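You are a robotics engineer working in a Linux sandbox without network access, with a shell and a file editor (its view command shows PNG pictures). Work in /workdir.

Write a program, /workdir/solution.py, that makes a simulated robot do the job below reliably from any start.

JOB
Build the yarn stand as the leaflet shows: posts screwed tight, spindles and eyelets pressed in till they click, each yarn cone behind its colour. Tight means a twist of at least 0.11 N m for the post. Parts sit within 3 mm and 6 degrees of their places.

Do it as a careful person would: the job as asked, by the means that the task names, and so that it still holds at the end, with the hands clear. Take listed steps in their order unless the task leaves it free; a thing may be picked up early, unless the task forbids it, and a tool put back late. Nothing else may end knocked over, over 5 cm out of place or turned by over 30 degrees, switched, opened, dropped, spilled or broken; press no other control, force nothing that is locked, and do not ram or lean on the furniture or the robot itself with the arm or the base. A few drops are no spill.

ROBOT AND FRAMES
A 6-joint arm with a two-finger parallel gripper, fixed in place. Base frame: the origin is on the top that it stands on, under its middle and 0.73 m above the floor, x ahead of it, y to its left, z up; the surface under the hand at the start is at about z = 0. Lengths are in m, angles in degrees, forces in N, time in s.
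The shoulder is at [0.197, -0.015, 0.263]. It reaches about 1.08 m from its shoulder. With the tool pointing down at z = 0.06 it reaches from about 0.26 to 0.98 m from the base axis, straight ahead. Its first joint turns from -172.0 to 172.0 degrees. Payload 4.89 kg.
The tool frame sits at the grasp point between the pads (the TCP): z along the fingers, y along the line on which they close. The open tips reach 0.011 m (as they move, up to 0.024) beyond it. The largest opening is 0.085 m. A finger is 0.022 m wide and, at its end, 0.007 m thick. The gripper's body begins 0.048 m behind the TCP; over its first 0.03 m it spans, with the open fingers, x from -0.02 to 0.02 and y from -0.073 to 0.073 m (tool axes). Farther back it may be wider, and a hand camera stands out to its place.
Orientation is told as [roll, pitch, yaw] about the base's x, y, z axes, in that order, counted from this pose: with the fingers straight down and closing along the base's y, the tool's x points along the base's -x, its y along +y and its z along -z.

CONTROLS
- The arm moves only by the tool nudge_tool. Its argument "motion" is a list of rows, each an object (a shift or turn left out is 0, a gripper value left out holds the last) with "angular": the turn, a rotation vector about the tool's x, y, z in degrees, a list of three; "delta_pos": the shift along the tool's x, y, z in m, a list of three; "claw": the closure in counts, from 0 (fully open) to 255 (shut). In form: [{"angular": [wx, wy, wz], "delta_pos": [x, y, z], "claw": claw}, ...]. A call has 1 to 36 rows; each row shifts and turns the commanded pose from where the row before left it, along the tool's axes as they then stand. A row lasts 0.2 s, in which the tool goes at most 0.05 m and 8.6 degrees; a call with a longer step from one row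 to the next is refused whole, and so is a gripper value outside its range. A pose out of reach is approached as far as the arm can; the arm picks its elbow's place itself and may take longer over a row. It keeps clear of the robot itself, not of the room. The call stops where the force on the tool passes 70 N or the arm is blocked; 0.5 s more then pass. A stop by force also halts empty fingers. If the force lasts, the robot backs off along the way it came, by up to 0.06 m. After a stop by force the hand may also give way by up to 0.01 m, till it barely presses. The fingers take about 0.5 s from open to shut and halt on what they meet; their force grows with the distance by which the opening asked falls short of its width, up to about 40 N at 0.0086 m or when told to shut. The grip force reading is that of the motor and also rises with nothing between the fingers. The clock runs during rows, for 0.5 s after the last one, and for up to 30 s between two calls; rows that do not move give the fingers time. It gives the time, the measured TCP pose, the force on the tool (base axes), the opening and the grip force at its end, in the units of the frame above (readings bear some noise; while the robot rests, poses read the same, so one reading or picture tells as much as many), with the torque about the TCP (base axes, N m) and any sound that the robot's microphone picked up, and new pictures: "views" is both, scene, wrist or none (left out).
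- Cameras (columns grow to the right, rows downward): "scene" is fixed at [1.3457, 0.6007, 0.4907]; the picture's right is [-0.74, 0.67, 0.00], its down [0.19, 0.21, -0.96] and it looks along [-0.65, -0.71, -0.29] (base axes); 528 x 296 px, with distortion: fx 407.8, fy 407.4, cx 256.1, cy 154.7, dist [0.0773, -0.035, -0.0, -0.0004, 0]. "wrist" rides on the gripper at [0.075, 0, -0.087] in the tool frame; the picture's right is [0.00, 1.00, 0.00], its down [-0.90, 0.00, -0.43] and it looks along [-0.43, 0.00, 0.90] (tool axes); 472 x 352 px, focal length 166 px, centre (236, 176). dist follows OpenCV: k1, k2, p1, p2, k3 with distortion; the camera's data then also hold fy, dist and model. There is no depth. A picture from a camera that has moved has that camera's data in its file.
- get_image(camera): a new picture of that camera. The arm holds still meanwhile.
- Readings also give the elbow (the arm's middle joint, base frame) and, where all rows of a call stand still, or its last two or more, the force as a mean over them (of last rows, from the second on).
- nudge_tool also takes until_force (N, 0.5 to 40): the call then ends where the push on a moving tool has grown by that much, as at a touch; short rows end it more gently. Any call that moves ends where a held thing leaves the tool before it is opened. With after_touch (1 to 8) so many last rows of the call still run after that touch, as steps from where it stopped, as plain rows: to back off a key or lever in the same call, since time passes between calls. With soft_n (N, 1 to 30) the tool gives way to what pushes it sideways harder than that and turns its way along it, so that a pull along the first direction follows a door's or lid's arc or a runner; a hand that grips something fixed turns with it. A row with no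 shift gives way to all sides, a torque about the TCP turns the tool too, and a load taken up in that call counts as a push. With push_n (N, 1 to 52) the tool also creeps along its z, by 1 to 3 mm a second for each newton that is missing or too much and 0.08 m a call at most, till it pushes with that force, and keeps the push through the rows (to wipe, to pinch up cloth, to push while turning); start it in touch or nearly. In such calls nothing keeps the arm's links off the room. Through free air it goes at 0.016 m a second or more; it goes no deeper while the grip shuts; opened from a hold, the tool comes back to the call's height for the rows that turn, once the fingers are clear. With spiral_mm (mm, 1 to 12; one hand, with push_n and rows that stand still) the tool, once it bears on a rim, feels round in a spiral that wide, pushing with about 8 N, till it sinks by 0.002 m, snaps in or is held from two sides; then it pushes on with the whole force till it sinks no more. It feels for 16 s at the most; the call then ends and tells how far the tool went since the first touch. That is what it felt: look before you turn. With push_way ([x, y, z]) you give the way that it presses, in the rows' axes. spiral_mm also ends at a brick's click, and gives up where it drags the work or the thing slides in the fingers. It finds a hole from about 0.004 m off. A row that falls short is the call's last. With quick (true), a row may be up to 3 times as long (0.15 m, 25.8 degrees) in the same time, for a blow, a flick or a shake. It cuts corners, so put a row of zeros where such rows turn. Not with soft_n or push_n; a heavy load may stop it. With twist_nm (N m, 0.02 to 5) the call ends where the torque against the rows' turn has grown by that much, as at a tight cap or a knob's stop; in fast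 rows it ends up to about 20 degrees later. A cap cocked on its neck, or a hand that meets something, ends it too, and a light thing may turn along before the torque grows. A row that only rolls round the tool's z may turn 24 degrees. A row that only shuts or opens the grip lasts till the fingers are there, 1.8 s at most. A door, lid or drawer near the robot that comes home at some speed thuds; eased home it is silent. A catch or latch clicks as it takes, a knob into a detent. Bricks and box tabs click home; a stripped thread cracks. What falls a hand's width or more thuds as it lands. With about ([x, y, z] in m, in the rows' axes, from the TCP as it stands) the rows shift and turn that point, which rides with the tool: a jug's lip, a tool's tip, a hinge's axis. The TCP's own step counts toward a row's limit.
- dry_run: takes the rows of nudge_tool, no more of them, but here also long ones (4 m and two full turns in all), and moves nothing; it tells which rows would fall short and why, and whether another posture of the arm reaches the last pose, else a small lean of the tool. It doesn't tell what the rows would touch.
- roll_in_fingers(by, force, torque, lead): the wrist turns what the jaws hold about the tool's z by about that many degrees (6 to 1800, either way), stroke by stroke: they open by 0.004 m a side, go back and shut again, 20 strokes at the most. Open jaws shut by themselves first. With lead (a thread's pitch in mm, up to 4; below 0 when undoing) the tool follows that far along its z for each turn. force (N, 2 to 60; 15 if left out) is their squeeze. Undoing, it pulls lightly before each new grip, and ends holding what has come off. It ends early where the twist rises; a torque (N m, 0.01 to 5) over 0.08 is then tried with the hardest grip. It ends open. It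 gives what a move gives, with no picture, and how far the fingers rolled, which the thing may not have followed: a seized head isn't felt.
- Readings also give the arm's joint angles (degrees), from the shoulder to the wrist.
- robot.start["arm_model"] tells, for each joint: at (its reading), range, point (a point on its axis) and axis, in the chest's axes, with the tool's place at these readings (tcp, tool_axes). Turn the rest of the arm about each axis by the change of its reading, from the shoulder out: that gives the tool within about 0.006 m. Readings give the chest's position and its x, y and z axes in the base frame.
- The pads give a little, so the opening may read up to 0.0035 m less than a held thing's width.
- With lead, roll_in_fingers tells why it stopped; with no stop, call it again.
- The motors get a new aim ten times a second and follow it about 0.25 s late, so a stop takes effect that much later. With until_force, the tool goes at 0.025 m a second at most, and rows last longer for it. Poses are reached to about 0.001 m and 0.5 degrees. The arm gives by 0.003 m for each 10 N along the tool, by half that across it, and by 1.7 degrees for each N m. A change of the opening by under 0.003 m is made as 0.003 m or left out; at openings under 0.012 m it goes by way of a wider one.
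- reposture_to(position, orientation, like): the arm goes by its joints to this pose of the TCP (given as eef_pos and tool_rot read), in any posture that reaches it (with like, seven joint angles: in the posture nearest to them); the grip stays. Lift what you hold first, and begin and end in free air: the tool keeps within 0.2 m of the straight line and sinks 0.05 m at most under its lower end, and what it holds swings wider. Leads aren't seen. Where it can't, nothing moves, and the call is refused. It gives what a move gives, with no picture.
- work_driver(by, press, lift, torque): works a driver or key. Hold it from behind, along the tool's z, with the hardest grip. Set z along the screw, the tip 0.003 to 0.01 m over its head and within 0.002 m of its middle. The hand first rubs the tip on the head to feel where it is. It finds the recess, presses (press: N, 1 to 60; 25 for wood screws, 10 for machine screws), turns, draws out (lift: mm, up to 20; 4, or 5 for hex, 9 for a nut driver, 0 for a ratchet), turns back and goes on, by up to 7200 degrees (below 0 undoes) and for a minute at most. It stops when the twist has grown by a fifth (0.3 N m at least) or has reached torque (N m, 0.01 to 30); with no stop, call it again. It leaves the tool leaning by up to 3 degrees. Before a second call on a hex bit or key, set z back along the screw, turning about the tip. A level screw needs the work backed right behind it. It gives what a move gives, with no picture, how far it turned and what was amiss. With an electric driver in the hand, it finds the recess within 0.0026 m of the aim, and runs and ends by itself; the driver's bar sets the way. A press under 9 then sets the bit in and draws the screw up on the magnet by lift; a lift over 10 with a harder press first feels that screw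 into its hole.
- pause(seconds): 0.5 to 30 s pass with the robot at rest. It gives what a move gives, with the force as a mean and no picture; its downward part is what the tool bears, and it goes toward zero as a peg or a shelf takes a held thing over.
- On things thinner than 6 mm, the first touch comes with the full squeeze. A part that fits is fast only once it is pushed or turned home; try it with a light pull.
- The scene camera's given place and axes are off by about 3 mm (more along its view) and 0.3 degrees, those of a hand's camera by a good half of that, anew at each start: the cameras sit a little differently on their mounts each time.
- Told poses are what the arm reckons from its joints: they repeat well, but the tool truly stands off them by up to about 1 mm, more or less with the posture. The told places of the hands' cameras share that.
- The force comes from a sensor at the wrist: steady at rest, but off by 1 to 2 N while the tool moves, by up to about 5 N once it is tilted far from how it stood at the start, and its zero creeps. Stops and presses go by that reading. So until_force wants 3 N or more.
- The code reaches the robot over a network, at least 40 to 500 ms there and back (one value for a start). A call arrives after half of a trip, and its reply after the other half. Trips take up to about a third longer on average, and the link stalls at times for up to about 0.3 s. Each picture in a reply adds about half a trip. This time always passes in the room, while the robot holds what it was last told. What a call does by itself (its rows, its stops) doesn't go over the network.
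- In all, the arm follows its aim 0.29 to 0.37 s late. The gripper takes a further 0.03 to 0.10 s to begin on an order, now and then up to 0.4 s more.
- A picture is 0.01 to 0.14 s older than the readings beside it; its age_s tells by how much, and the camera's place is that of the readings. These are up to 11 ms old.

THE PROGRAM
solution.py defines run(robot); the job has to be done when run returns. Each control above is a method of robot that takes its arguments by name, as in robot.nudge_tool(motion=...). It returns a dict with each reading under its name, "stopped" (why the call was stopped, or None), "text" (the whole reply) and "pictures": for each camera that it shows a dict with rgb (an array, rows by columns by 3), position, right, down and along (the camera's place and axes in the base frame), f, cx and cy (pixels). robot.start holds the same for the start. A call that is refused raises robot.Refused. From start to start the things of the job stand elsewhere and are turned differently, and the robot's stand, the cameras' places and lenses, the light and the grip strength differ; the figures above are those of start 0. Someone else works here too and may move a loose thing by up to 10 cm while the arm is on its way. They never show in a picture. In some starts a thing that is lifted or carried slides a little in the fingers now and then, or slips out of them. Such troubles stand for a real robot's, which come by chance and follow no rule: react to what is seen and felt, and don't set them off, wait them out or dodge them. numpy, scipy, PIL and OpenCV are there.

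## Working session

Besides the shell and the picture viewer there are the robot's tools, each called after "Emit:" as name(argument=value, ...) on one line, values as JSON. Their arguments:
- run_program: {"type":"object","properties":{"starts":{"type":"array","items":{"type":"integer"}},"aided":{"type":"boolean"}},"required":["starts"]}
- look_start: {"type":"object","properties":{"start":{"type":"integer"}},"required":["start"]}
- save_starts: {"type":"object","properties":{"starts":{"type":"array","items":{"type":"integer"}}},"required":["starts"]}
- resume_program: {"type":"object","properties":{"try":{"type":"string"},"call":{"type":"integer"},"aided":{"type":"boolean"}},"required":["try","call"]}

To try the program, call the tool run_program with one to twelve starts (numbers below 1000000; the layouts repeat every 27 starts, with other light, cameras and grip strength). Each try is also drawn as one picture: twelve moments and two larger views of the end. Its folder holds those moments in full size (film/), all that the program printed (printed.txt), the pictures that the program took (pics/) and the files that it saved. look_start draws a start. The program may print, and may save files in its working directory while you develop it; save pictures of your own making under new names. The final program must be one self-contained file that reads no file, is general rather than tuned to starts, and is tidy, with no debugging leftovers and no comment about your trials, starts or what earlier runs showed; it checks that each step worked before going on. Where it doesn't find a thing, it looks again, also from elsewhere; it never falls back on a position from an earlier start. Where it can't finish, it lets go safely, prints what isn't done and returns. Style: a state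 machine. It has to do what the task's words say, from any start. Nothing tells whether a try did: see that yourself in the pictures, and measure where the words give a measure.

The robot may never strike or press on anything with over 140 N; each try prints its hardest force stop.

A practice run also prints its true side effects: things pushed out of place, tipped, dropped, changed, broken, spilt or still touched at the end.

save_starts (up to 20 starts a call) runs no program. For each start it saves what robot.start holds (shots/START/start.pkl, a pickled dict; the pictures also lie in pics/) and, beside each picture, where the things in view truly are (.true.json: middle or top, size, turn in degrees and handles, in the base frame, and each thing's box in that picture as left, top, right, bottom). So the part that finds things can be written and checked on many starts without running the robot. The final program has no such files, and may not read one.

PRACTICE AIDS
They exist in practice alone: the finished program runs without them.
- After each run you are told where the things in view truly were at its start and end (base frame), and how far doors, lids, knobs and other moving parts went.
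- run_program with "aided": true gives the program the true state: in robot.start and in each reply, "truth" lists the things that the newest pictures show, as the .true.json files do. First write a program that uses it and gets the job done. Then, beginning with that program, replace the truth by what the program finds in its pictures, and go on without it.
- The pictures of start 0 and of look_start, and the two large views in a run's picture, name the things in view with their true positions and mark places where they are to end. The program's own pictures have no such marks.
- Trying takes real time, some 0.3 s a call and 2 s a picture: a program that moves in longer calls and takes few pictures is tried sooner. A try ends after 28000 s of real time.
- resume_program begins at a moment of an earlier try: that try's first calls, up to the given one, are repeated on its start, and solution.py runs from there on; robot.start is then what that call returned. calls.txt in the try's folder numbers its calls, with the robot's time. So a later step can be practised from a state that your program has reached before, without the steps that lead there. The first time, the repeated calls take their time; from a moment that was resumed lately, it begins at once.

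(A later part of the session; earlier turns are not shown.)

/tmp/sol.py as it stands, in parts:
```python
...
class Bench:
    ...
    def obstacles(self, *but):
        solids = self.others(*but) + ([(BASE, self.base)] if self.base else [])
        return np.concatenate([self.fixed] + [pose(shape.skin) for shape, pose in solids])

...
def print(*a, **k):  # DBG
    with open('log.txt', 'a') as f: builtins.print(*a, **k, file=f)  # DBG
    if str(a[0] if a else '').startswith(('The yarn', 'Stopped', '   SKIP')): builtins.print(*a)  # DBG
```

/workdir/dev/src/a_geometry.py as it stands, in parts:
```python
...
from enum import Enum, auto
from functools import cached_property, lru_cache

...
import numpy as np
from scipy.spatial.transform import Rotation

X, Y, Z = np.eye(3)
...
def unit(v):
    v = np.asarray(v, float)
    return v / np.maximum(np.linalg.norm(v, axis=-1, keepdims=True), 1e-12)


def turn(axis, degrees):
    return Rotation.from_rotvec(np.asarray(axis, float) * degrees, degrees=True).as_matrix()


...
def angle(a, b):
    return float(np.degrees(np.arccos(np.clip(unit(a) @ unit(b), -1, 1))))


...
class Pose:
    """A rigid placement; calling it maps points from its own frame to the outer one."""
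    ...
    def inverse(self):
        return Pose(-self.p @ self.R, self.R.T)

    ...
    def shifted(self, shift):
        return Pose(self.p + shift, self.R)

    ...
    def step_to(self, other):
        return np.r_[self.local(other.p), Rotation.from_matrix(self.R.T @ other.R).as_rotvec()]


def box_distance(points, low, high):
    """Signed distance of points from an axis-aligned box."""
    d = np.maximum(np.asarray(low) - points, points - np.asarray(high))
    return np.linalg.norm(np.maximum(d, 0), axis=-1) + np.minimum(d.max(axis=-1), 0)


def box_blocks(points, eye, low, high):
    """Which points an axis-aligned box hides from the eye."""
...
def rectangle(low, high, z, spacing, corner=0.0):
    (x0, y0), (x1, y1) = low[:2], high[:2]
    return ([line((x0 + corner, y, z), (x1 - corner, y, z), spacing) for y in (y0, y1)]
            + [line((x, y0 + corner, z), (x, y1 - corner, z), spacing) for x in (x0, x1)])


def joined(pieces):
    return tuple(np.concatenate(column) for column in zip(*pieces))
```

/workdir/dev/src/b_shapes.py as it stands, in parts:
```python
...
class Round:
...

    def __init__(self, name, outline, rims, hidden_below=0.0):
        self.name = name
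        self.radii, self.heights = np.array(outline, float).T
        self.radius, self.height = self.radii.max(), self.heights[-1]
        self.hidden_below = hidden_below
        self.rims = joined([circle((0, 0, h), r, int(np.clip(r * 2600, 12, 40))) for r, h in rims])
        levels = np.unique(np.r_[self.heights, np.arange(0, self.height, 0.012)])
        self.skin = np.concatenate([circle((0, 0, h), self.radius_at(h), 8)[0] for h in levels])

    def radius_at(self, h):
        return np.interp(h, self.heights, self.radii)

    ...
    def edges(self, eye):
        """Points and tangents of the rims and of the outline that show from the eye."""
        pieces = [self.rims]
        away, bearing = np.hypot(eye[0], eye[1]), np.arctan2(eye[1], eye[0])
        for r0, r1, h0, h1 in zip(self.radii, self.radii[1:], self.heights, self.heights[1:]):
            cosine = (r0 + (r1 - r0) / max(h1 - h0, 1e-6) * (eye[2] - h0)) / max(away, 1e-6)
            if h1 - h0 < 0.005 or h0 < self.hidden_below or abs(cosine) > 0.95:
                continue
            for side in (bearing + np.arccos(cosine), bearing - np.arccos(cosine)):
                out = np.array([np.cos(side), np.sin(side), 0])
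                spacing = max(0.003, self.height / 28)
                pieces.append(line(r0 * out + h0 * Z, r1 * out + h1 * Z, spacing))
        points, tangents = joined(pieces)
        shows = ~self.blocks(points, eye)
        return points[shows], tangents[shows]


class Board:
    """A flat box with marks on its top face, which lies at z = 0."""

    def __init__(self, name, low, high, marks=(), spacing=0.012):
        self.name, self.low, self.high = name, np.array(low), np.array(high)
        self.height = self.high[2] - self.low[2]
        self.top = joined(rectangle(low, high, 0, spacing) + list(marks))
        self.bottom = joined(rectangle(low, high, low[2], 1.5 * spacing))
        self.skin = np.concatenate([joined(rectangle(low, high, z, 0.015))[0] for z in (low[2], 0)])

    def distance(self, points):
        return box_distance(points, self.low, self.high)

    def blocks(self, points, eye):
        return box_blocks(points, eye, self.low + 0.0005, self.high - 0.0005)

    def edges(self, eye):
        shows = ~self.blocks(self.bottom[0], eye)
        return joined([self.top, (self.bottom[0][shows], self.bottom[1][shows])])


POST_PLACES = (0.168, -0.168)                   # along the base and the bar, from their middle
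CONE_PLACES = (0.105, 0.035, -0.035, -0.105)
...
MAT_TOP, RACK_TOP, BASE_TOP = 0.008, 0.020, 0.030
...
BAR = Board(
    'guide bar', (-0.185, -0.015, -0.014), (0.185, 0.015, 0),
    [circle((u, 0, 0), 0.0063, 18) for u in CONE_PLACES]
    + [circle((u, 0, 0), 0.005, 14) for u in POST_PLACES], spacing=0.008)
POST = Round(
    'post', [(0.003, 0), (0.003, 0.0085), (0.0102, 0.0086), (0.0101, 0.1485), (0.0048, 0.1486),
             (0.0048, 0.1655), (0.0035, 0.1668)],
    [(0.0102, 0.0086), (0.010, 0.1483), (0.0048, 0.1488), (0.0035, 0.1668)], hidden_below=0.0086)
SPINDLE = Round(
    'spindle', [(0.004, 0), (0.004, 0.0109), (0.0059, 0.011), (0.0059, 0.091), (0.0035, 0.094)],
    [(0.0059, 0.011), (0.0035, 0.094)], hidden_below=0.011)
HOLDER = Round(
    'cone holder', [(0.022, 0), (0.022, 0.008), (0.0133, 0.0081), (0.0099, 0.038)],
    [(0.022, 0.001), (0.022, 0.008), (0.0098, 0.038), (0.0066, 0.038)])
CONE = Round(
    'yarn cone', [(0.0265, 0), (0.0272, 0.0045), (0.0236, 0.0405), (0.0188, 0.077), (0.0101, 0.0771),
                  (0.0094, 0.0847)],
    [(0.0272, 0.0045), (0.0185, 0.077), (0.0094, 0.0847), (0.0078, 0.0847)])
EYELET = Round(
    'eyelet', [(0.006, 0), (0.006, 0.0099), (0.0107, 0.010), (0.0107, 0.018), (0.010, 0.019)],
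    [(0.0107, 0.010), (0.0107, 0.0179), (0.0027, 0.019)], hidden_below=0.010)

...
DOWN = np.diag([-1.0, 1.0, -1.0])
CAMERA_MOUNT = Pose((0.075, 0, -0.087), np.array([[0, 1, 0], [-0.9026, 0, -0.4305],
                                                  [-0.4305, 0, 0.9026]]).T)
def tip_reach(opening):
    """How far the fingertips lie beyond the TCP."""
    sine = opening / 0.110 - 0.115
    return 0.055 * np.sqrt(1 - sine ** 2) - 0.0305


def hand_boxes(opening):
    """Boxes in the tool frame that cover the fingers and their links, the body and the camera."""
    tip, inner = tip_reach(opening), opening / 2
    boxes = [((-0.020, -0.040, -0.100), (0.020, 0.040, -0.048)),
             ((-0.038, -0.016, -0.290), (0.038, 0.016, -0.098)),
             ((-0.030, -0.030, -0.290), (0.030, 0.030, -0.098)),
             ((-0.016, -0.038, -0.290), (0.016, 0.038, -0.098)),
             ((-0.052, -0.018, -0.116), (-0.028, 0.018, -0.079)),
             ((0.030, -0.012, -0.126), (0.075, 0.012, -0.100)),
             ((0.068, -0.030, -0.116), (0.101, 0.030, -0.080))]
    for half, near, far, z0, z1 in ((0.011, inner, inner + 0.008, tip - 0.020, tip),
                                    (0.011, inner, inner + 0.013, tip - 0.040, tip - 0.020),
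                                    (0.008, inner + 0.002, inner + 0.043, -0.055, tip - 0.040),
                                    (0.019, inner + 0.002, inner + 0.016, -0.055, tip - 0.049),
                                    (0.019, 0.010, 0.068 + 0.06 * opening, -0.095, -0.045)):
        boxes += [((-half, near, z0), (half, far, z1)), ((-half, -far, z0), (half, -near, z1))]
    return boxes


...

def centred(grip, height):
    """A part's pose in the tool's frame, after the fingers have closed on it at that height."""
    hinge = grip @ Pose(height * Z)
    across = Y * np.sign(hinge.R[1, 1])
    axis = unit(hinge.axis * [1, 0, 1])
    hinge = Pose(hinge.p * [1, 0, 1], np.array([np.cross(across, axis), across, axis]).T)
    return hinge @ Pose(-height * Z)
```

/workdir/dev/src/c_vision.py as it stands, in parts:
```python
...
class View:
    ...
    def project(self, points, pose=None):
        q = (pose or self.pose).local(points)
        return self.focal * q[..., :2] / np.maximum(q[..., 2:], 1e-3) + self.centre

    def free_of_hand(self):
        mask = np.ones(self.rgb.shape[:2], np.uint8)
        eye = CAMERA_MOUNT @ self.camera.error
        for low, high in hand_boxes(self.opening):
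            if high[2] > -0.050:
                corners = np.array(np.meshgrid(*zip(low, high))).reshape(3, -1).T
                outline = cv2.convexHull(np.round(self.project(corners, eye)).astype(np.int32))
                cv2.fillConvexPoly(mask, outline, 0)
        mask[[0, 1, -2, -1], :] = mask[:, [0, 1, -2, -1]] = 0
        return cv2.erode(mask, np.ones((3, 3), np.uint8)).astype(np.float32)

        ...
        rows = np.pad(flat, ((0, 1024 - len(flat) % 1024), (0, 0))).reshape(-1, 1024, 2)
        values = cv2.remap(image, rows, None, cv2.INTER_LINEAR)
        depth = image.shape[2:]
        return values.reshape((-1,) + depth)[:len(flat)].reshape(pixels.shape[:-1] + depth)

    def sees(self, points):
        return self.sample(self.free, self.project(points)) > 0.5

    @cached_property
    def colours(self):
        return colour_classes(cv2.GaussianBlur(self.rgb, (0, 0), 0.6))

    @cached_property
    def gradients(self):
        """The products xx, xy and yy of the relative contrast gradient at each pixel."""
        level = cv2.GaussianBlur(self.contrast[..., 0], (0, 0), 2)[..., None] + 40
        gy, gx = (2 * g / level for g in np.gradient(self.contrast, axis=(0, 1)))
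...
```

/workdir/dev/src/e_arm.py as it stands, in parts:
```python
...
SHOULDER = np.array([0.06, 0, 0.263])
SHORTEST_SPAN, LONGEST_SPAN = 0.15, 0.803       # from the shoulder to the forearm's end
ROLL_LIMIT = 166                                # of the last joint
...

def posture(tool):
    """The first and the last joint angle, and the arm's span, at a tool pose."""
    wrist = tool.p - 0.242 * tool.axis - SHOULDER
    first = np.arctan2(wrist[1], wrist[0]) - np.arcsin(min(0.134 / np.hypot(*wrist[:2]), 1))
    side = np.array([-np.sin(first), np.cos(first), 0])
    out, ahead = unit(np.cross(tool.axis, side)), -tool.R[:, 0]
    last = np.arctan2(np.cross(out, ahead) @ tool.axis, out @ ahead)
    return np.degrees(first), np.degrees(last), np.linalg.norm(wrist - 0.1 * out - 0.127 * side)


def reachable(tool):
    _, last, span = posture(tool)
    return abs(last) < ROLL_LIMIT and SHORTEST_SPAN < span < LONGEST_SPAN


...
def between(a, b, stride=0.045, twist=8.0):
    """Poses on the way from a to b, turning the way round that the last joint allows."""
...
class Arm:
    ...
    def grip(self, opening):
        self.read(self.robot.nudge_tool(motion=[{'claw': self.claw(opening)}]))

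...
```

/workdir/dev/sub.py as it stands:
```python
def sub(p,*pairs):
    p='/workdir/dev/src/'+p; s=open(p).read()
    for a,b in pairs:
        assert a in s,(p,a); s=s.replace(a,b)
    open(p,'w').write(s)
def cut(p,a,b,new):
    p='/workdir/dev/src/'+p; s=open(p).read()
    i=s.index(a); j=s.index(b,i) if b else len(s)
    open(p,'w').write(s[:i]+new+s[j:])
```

View /workdir/dev/v.png

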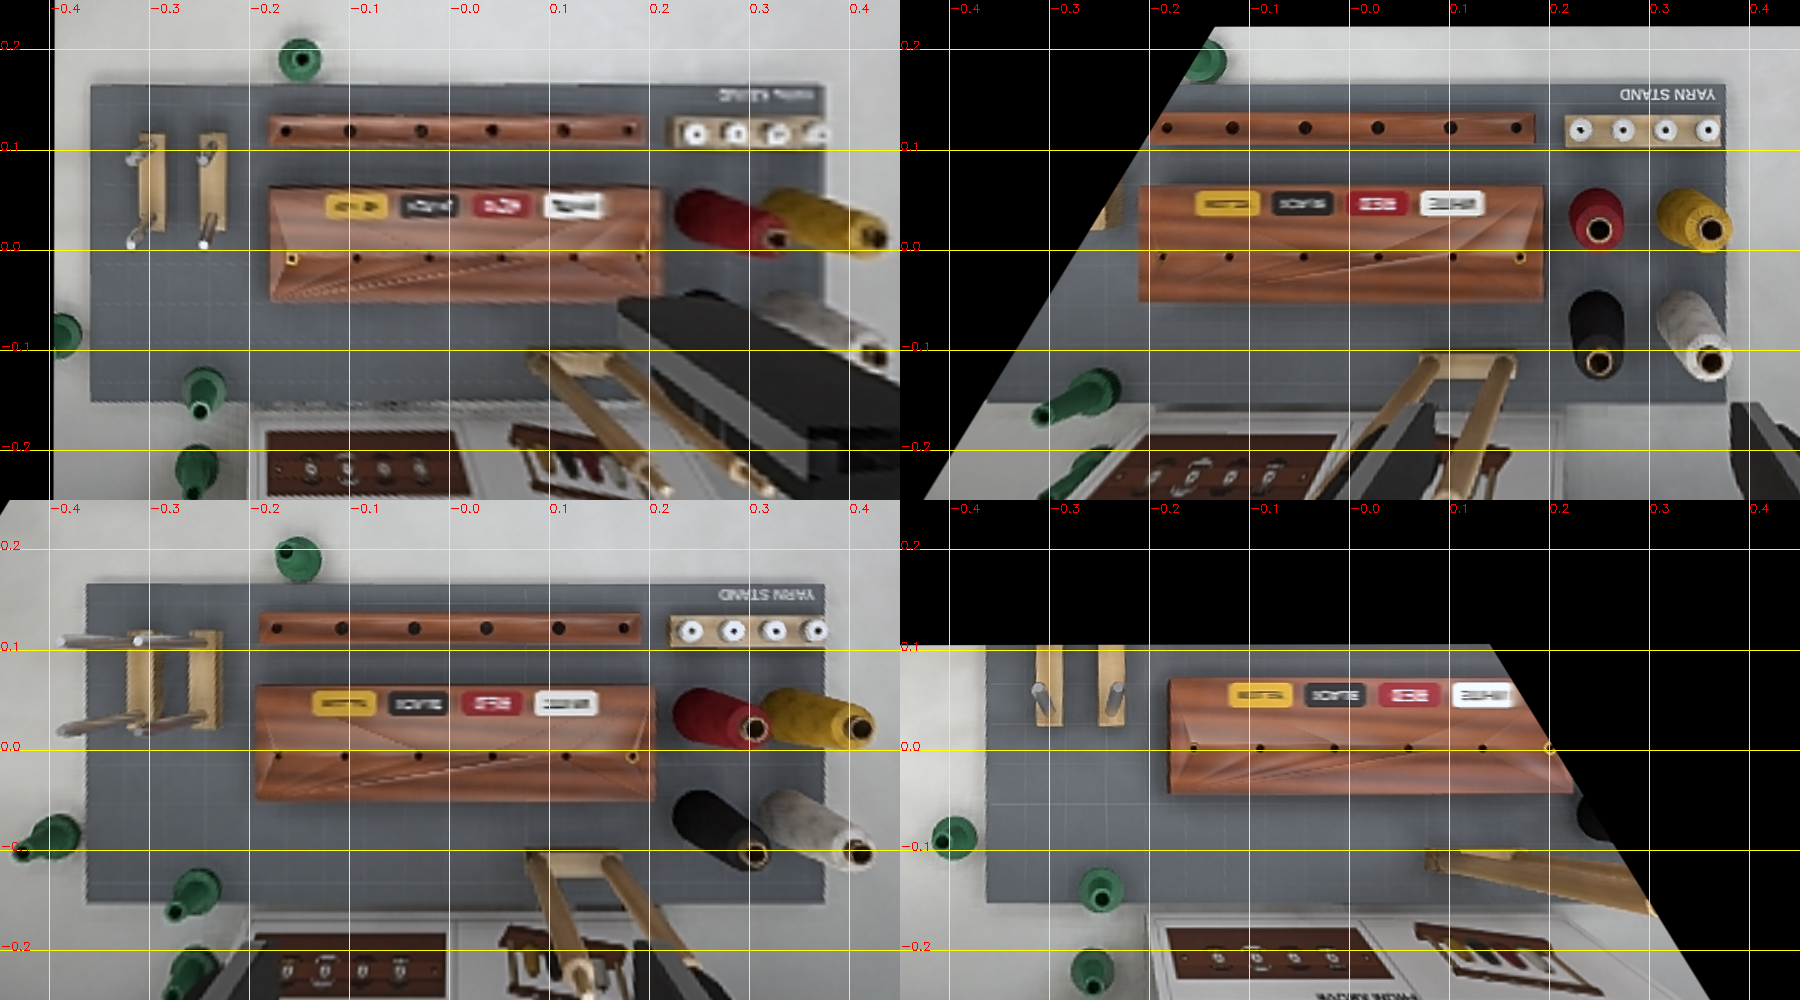

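```bash
cd /workdir && cp -r dev/src dev/src_015
cd dev && python - <<'E'
from sub import *
sub('b_shapes.py',
("""    def __init__(self, name, outline, rims, hidden_below=0.0):
        self.name = name
""","""    def __init__(self, name, outline, rims):
        self.name = name
"""),
("""        self.hidden_below = hidden_below
""",""),
("""h1 - h0 < 0.005 or h0 < self.hidden_below or abs""","""h1 - h0 < 0.005 or abs"""),
)
cut('b_shapes.py','class Board:','POST_PLACES =','''class Box:
    """A block between two corners."""

    def __init__(self, low, high):
        self.low, self.high = np.array(low), np.array(high)

    def distance(self, points):
        return box_distance(points, self.low, self.high)

    def blocks(self, points, eye):
        return box_blocks(points, eye, self.low + 0.0005, self.high - 0.0005)


class Board(Box):
    """A flat box with marks on its top face, which lies at z = 0."""

    def __init__(self, name, low, high, marks=(), spacing=0.012):
        super().__init__(low, high)
        self.name, self.height = name, self.high[2] - self.low[2]
        self.top = joined(rectangle(low, high, 0, spacing) + list(marks))
        self.bottom = joined(rectangle(low, high, low[2], 1.5 * spacing))
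        self.skin = np.concatenate([joined(rectangle(low, high, z, 0.007))[0] for z in (low[2], 0)])

    def edges(self, eye):
        shows = ~self.blocks(self.bottom[0], eye)
        return joined([self.top, (self.bottom[0][shows], self.bottom[1][shows])])


''')
sub('b_shapes.py',
("(0.0035, 0.1668)], hidden_below=0.0086)","(0.0035, 0.1668)])"),
("(0.0035, 0.094)], hidden_below=0.011)","(0.0035, 0.094)])"),
("""    'eyelet', [(0.006, 0), (0.006, 0.0099), (0.0107, 0.010), (0.0107, 0.018), (0.010, 0.019)],
    [(0.0107, 0.010), (0.0107, 0.0179), (0.0027, 0.019)], hidden_below=0.010)""",
"""    'eyelet', [(0.006, 0), (0.006, 0.0087), (0.0109, 0.0088), (0.0109, 0.0168), (0.0092, 0.019)],
    [(0.006, 0), (0.0027, 0), (0.0109, 0.0088), (0.0109, 0.0168), (0.0092, 0.019), (0.0028, 0.019)])"""),
)
cut('b_shapes.py','def hand_boxes','def centred','''BODY_BOXES = [((-0.020, -0.040, -0.100), (0.020, 0.040, -0.048)),        # the palm
              ((-0.030, -0.030, -0.130), (0.030, 0.030, -0.098)),
              ((-0.038, -0.016, -0.130), (0.038, 0.016, -0.098)),
              ((-0.052, -0.018, -0.116), (-0.028, 0.018, -0.079)),
              ((0.030, -0.012, -0.126), (0.075, 0.012, -0.100)),        # the camera and its bracket
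              ((0.068, -0.030, -0.116), (0.101, 0.030, -0.080))]


def finger_boxes(opening):
    """Boxes in the tool frame that cover the fingers and their links, the tips first."""
    tip, inner = tip_reach(opening), opening / 2
    boxes = []
    for half, near, far, z0, z1 in ((0.011, inner, inner + 0.008, tip - 0.020, tip),
                                    (0.011, inner, inner + 0.013, tip - 0.040, tip - 0.020),
                                    (0.008, inner + 0.002, inner + 0.043, -0.055, tip - 0.040),
                                    (0.019, inner + 0.002, inner + 0.016, -0.055, tip - 0.049),
                                    (0.019, 0.010, 0.068 + 0.06 * opening, -0.095, -0.045)):
        boxes += [((-half, near, z0), (half, far, z1)), ((-half, -far, z0), (half, -near, z1))]
    return boxes


def lattice(low, high, spacing=np.inf):
    """Points all through a box, its corners among them."""
    steps = [np.linspace(a, b, int((b - a) / spacing) + 2) for a, b in zip(low, high)]
    return np.array(np.meshgrid(*steps)).reshape(3, -1).T


''')
sub('c_vision.py',
("""        for low, high in hand_boxes(self.opening):
            if high[2] > -0.050:
                corners = np.array(np.meshgrid(*zip(low, high))).reshape(3, -1).T
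                outline = cv2.convexHull(np.round(self.project(corners, eye)).astype(np.int32))
                cv2.fillConvexPoly(mask, outline, 0)
""","""        for box in BODY_BOXES[:1] + finger_boxes(self.opening):
            corners = np.round(self.project(lattice(*box), eye)).astype(np.int32)
            cv2.fillConvexPoly(mask, cv2.convexHull(corners), 0)
"""))
cut('e_arm.py','def posture','def reachable','''def wrist_frame(tool):
    """The middle of the wrist, the axes of its first two joints, and the end of the forearm."""
    wrist = tool.p - 0.242 * tool.axis
    x, y, _ = wrist - SHOULDER
    first = np.arctan2(y, x) - np.arcsin(min(0.134 / np.hypot(x, y), 1))
    side = np.array([-np.sin(first), np.cos(first), 0])
    out = unit(np.cross(tool.axis, side))
    return wrist, side, out, wrist - 0.1 * out - 0.127 * side


def posture(tool):
    """The first and the last joint angle, and the arm's span, at a tool pose."""
    _, side, out, end = wrist_frame(tool)
    ahead = -tool.R[:, 0]
    last = np.arctan2(np.cross(out, ahead) @ tool.axis, out @ ahead)
    return np.degrees(np.arctan2(-side[0], side[1])), np.degrees(last), np.linalg.norm(end - SHOULDER)


def link_balls(tool):
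    """Centres and radii of balls that cover the arm at a tool pose, from the hand to the shoulder."""
    wrist, side, out, end = wrist_frame(tool)
    span, way = np.linalg.norm(end - SHOULDER), unit(end - SHOULDER)
    along = min((UPPER_ARM ** 2 - FOREARM ** 2 + span ** 2) / (2 * span), UPPER_ARM)
    elbow = SHOULDER + along * way + np.sqrt(UPPER_ARM ** 2 - along ** 2) * np.cross(way, side)
    links = [(tool.p - 0.135 * tool.axis, wrist, 0.040, 6), (wrist - 0.025 * tool.axis, wrist, 0.047, 2),
             (wrist, wrist - 0.125 * out, 0.047, 5), (end + 0.1 * side, end - 0.025 * side, 0.047, 5),
             (end, elbow, 0.045, 10), (elbow - 0.02 * side, elbow + 0.15 * side, 0.07, 4),
             (elbow + 0.13 * side, SHOULDER + 0.15 * side, 0.07, 9)]
    return (np.concatenate([np.linspace(a, b, count) for a, b, _, count in links]),
            np.concatenate([[radius] * count for _, _, radius, count in links]))


''')
sub('e_arm.py',("SHORTEST_SPAN, LONGEST_SPAN =","UPPER_ARM, FOREARM = 0.425, 0.392\nSHORTEST_SPAN, LONGEST_SPAN ="))
E
cat > src/f_plan.py <<'E'


# ---------------------------------------------------------------- keeping clear

TRAVEL_FLOOR = 0.125        # nothing that travels hangs lower, so it clears all but the posts
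ROOMY = 0.04                # more room than this is no better
CLOSEST = 0.003             # less room than this is too little

# The robot's own plate, mast and column.
ROBOT = [Box((-0.14, -0.21, 0.06), (0.148, 0.135, 0.10)), Box((-0.12, -0.20, 0.1), (-0.06, -0.14, 1.3)),
         Box((-0.005, -0.065, 0.1), (0.125, 0.065, 0.33))]
# The rest is told in the kit's frame: on the table, under the middle of the base as it is laid out.
WALL, WINDOW = Box((-2, -1, -1), (2, -0.348, 2)), Box((-2, -1, 0.21), (2, -0.308, 2))
LEAFLET, LEAFLET_PLACE = Box((-0.218, -0.15, 0), (0.208, 0, 0.305)), Pose((0, -0.160, 0), turn(X, 29.5))
TABLE, MAT = Box((-2, -2, -1), (2, 2, 0)), Box((-0.37, -0.152, -1), (0.37, 0.166, MAT_TOP))
RACKS = [Box((u - 0.013, 0.022, -1), (u + 0.013, 0.121, RACK_TOP)) for u in (-0.245, -0.305)] + [
    Box((0.067, -0.121, -1), (0.163, -0.095, RACK_TOP)), Box((0.209, 0.102, -1), (0.362, 0.132, 0.019))]


def nearest(points, solids):
    """The distance of each point from the nearest of some shapes at their poses."""
    return np.min([shape.distance(pose.local(points)) for shape, pose in solids], axis=0)


@dataclass
class Obstacles:
    points: np.ndarray      # all over the parts
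    fixtures: list          # shapes and poses of the room and the robot
    ground: list            # shapes and poses of what parts rest on
    barred: list            # tool poses at which the arm has met something


class Load:
    """What moves with the tool: the hand at some opening, and a part at its place in the hand."""

    def __init__(self, opening, shape=None, grip=None):
        fingers = finger_boxes(opening)
        self.lows, self.highs = np.array(fingers + BODY_BOXES).transpose(1, 0, 2)
        self.tips = np.concatenate([lattice(*box) for box in fingers[:4]])
        self.bulk = np.concatenate([lattice(*box, 0.025) for box in fingers[4:] + BODY_BOXES])
        self.shape, self.grip = shape, grip
        self.front = self.tips if shape is None else np.concatenate([self.tips, grip(shape.skin)])

    def lowest(self, tool):
        return min(tool(self.front)[:, 2].min(), tool(self.bulk)[:, 2].min())

    def clearance(self, tool, obstacles):
        """The least room round the arm, the hand and the part; the fingertips may be at the ground."""
        balls, radii = link_balls(tool)
        bulk = np.concatenate([balls[:28], tool(self.bulk)])
        sizes = np.r_[radii[:28], np.zeros(len(self.bulk))]
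        local = tool.local(obstacles.points)
        near = local[(np.abs(local[:, 0] - 0.02) < 0.12) & (np.abs(local[:, 1]) < 0.115) & (local[:, 2] < 0.065)]
        gaps = [ROOMY,
                box_distance(near[:, None], self.lows, self.highs).min(initial=ROOMY),
                (cdist(obstacles.points, balls[:18]) - radii[:18]).min(initial=ROOMY),
                (nearest(bulk, obstacles.fixtures + obstacles.ground[:2]) - sizes).min(),
                nearest(tool(self.front), obstacles.fixtures).min(),
                (nearest(balls[28:], obstacles.fixtures[len(ROBOT):] or [(TABLE, Pose())]) - radii[28:]).min()]
        if self.shape is not None:
            part = tool @ self.grip
            gaps += [self.shape.distance(part.local(obstacles.points)).min(initial=ROOMY),
                     (self.shape.distance(part.local(balls[6:])) - radii[6:]).min()]
        for pose in obstacles.barred:
            step = pose.step_to(tool)
            gaps.append(np.linalg.norm(step[:3]) + 0.1 * np.linalg.norm(step[3:]) - 0.02)
        return min(gaps)

    def ease(self, tool, obstacles):
        """Zero where the load may travel freely; below zero as it lacks room, height or reach."""
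        span = posture(tool)[2]
        return (self.clearance(tool, obstacles) - ROOMY + 0.2 * min(self.lowest(tool) - TRAVEL_FLOOR, 0)
                + 2 * min(span - SHORTEST_SPAN, LONGEST_SPAN - span, 0))


SIDESTEPS = [0.025 * Z] + [0.025 * turn(Z, heading) @ turn(Y, lean) @ Z
                           for lean in (40, 90) for heading in range(0, 360, 45)]


def way_out(tool, load, obstacles):
    """Steps that lead from a pose to the nearest place from which the load may travel freely."""
    way, ease = [tool], load.ease(tool, obstacles)
    while ease < -0.001 and len(way) < 16:
        options = [way[-1].shifted(step) for step in SIDESTEPS]
        values = [load.ease(option, obstacles) for option in options]
        if max(values) < ease + 0.0005:
            break
        way.append(options[int(np.argmax(values))])
        ease = max(values)
    return way


def way_across(a, b, load, obstacles, depth=3):
    """Waypoints between two poses, which bend the way round whatever is too near to it."""
    poses = between(a, b, 0.025, 10)[:-1]
    values = [load.ease(pose, obstacles) for pose in poses]
    if not depth or min(values, default=0) > -0.012:
        return []
    via = way_out(poses[int(np.argmin(values))], load, obstacles)[-1]
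    return (way_across(a, via, load, obstacles, depth - 1) + [via]
            + way_across(via, b, load, obstacles, depth - 1))


def plan_route(start, goal, load, obstacles):
    """Poses, one for each row, from the start to the goal; None if there is no safe way."""
    def room(poses):
        return min(load.clearance(pose, obstacles) for pose in poses)

    least = room([start, goal])
    step = start.step_to(goal)
    if np.linalg.norm(step[:3]) < 0.03 and np.linalg.norm(step[3:]) < 0.2:
        direct = between(start, goal, 0.02)
        if room(direct) > least - 0.002:
            return direct
    out, into = way_out(start, load, obstacles), way_out(goal, load, obstacles)[::-1]
    route = out[1:]
    for waypoint in way_across(out[-1], into[0], load, obstacles) + into[:1]:
        route += route[-1:] + between((route or out)[-1], waypoint)
    route += into
    print('   route %d+%d rows of %d, room %.3f ends %.3f' % (len(out), len(into), len(route), room(route), least))  # DBG
    return route if room(route) > min(least - 0.002, 0.012) else None


# ---------------------------------------------------------------- how each part is handled

@dataclass(frozen=True)
class Handling:
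    tips: float         # height of the fingertips in the part's own frame when it is taken standing
    width: float        # the opening when it is held so
    squeeze: float      # how much less than its width is asked for
    seat: float         # height of its origin over the base's top when it is built in
    entry: float        # height over the seat at which it would land on the rim
    inside: float       # height over the seat below which it has surely entered
    pinches: tuple      # heights in its own frame at which it may be taken when it has fallen
    lying: tuple        # the angles of its axis to the upright at which it rests when it has fallen
    standing: tuple     # the angles from which it comes to stand when it is let go


HANDLING = {
    POST: Handling(0.115, 0.020, 1, -0.009, 0.009, 0.0070, (0.085, 0.11, 0.06), (90,), ()),
    SPINDLE: Handling(0.048, 0.012, 1, -0.012, 0.012, 0.0085, (0.055, 0.07, 0.04), (90,), ()),
    HOLDER: Handling(0.018, 0.023, 0.008, 0, 0.082, 0.070, (0.026, 0.008), (112, 180), (0, 15, 30)),
    CONE: Handling(0.0545, 0.0405, 0.0055, 0.0085, 0.0735, 0.060, (0.055, 0.045), (96.5,), (0, 10)),
    BAR: Handling(-0.0115, 0.030, 1, 0.154, 0.018, 0.014, (), (), ()),
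    EYELET: Handling(0.0106, 0.022, 1, 0.1452, 0.0088, 0.0066, (0.016, 0.013), (90, 180), (0, 6)),
}
STEEPEST = 62               # the tool's greatest lean


@dataclass
class Grasp:
    part: Pose          # the part, its y along the line on which the fingers close
    tool: Pose          # in the part's frame
    width: float        # the opening when it is held
    opening: float      # on the way in
    value: float = 0.0

    @property
    def pose(self):
        return self.part @ self.tool

    @property
    def pinch(self):
        """The height in the part's frame about which it would swing in the fingers."""
        return self.tool((0, 0, tip_reach(self.width) - 0.008))[2]


def spins(shape):
    """The turns about its own axis that leave a part as it was."""
    return [Pose(R=turn(Z, a)) for a in range(0, 360, 180 if shape is BAR else 10)]


def has_fallen(pose):
    return angle(pose.axis, Z) > 40


def merit(tool, load, obstacles, roll):
    """How good a tool pose is, mainly as the room round it and along its way back."""
    if not (reachable(tool) and reachable(tool.shifted(0.04 * Z)) and angle(tool.axis, -Z) < STEEPEST):
        return -1.0
    room = load.clearance(tool, obstacles)
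    if room > 0:
        room = min(room, *(load.clearance(tool.shifted(-d * tool.axis), obstacles) for d in (0.03, 0.07)))
    return min(room, 0.02) + 0.1 * room + 10 * min(room - CLOSEST, 0) - 1.5e-5 * abs(posture(tool)[1] - roll)


def standing_holds(thing):
    """Costs, tool poses in the part's frame and widths of the ways to hold a part that stands."""
    how = HANDLING[thing.shape]
    for tilt in (0, 7, -7, 14, -14, 21, -21, 28, -28, 35, -35):
        R = turn(Y, tilt) @ DOWN
        for along in (0, 0.02, -0.02, 0.05, -0.05) if thing.shape is BAR else (0,):
            touch = np.array([0, 0, tip_reach(how.width)])
            tips = np.array([along, 0, how.tips])
            if thing.shape in (BAR, EYELET):
                # So low a part is taken near the lower corner of the pads.
                touch[0] = np.clip(-tilt / 2500, -0.005, 0.005)
                tips[2] += (0.011 - abs(touch[0])) * abs(R[2, 0])
            yield 0.0003 * abs(tilt) + 0.06 * abs(along), Pose(tips - R @ touch, R), how.width


def fallen_holds(thing):
    """The same for a part that has fallen. The less the tool is tilted to it, the sooner it stands."""
    shape = thing.shape
    pad = lattice((-0.011, 0, -0.06), (0.011, 0, 0), 0.001)
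    for rank, pinch in enumerate(HANDLING[shape].pinches):
        for tilt in np.outer(np.arange(38, 160, 8), (1, -1)).ravel():
            R = turn(Y, tilt) @ DOWN
            tips = Pose(pinch * Z + 0.008 * R[:, 2], R)
            x, _, h = tips(pad).T
            radii = shape.radius_at(h) * (h > 0) * (h < shape.height)
            widest = np.argmax(radii ** 2 - x ** 2)
            if abs(x[widest]) < 0.002 and (abs(tilt) > 80 or h.min() > 0.002):
                width = 2 * radii[widest]
                cost = 0.0002 * (abs(tilt) - 38) + 0.001 * rank + 0.002 * (tilt < 0)
                yield cost, tips @ Pose(-tip_reach(width) * Z), width


def plan_grasps(thing, obstacles, roll):
    """Ways to take a part, the best first."""
    if has_fallen(thing.pose):
        holds, poses = fallen_holds(thing), [thing.pose @ spin for spin in spins(thing.shape)]
        if angle(thing.pose.axis, Z) < 150:
            level = unit(np.cross(thing.pose.axis, Z))
            poses = [Pose(thing.pose.p, np.array([np.cross(y, thing.pose.axis), y, thing.pose.axis]).T)
                     for y in (level, -level)]
    else:
        holds, poses = standing_holds(thing), [thing.pose @ spin for spin in spins(thing.shape)]
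    options = sorted(((cost + 0.009 - spare, tool, width, width + 2 * spare + 0.002)
                      for cost, tool, width in holds for spare in (0.009, 0.0045, 0.0025)), key=lambda o: o[0])
    grasps = []
    for cost, tool, width, opening in options:
        if sum(g.value > 0.018 - cost for g in grasps) >= 2:
            break
        load, shut = Load(opening), Load(width)
        for pose in poses:
            grasp = Grasp(pose, tool, width, opening)
            tips = np.concatenate([grasp.pose(load.tips), grasp.pose(shut.tips)])
            sunk = max(0.0014 - nearest(tips, obstacles.ground).min(), 0)
            grasp.tool = tool.shifted(sunk * pose.R[2])
            eye, middle = grasp.pose(CAMERA_MOUNT.p), pose(grasp.pinch * Z[None])
            deep = middle[0, 2] - tips[:, 2].min() - sunk
            if deep > 0.0035 and not any(shape.blocks(place.local(middle), place.local(eye))[0]
                                         for shape, place in obstacles.fixtures):
                grasp.value = merit(grasp.pose, load, obstacles, roll) - cost
                grasps.append(grasp)
    return sorted((g for g in grasps if g.value > -0.06), key=lambda g: -g.value)


def plan_placing(seat, shape, grip, opening, obstacles, roll):
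    """The turns of a held part about its seat's axis, first those that leave the hand most room."""
    load, entry = Load(opening), HANDLING[shape].entry

    def value(spin):
        tool = seat @ spin @ grip.inverse()
        above = tool.shifted((entry + 0.02) * Z)
        return (merit(tool, load, obstacles, roll) - (not reachable(above))
                + min(load.clearance(above, obstacles) - 0.02, 0))

    ranked = sorted(((value(spin), i, spin) for i, spin in enumerate(spins(shape))), reverse=True)
    print('   placing value %.4f' % ranked[0][0])  # DBG
    return [spin for worth, _, spin in ranked if worth > -0.06]
E
python - <<'E'
from sub import *
sub('a_geometry.py',("from scipy.spatial.transform","from scipy.spatial.distance import cdist\nfrom scipy.spatial.transform"),("cached_property, lru_cache","cached_property"))
E
```

```text
(no output)
```

```bash
cd /workdir; ls; ls dev dev/src; wc -l dev/src/*
```

```text
dev
pics
runs
shots
solution.py
start0
dev:
base.py
build.py
cal0.npy
cal0.py
cals.pkl
e1.py
e10.py
e2.py
e3.py
e4.py
e5.py
e6.py
e7.py
e8.py
e9.py
geo.py
kitframe.py
lib.py
m0.png
m1.png
m2.png
mont.py
pole.py
room.py
room2.py
show.py
src
src_015
sub.py
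t_bar.py
t_base.py
t_cal.py
t_col.py
t_err.py
t_eye.py
t_find.py
t_mask.py
t_plan.py
t_shape.py
truths.txt
v.png
v2.png
view.py

dev/src:
a_geometry.py
b_shapes.py
c_vision.py
d_search.py
e_arm.py
f_plan.py
g_bench.py
h_job.py
z_debug.py
  123 dev/src/a_geometry.py
  161 dev/src/b_shapes.py
  207 dev/src/c_vision.py
  161 dev/src/d_search.py
  166 dev/src/e_arm.py
  262 dev/src/f_plan.py
  161 dev/src/g_bench.py
  435 dev/src/h_job.py
   30 dev/src/z_debug.py
 1706 total
```

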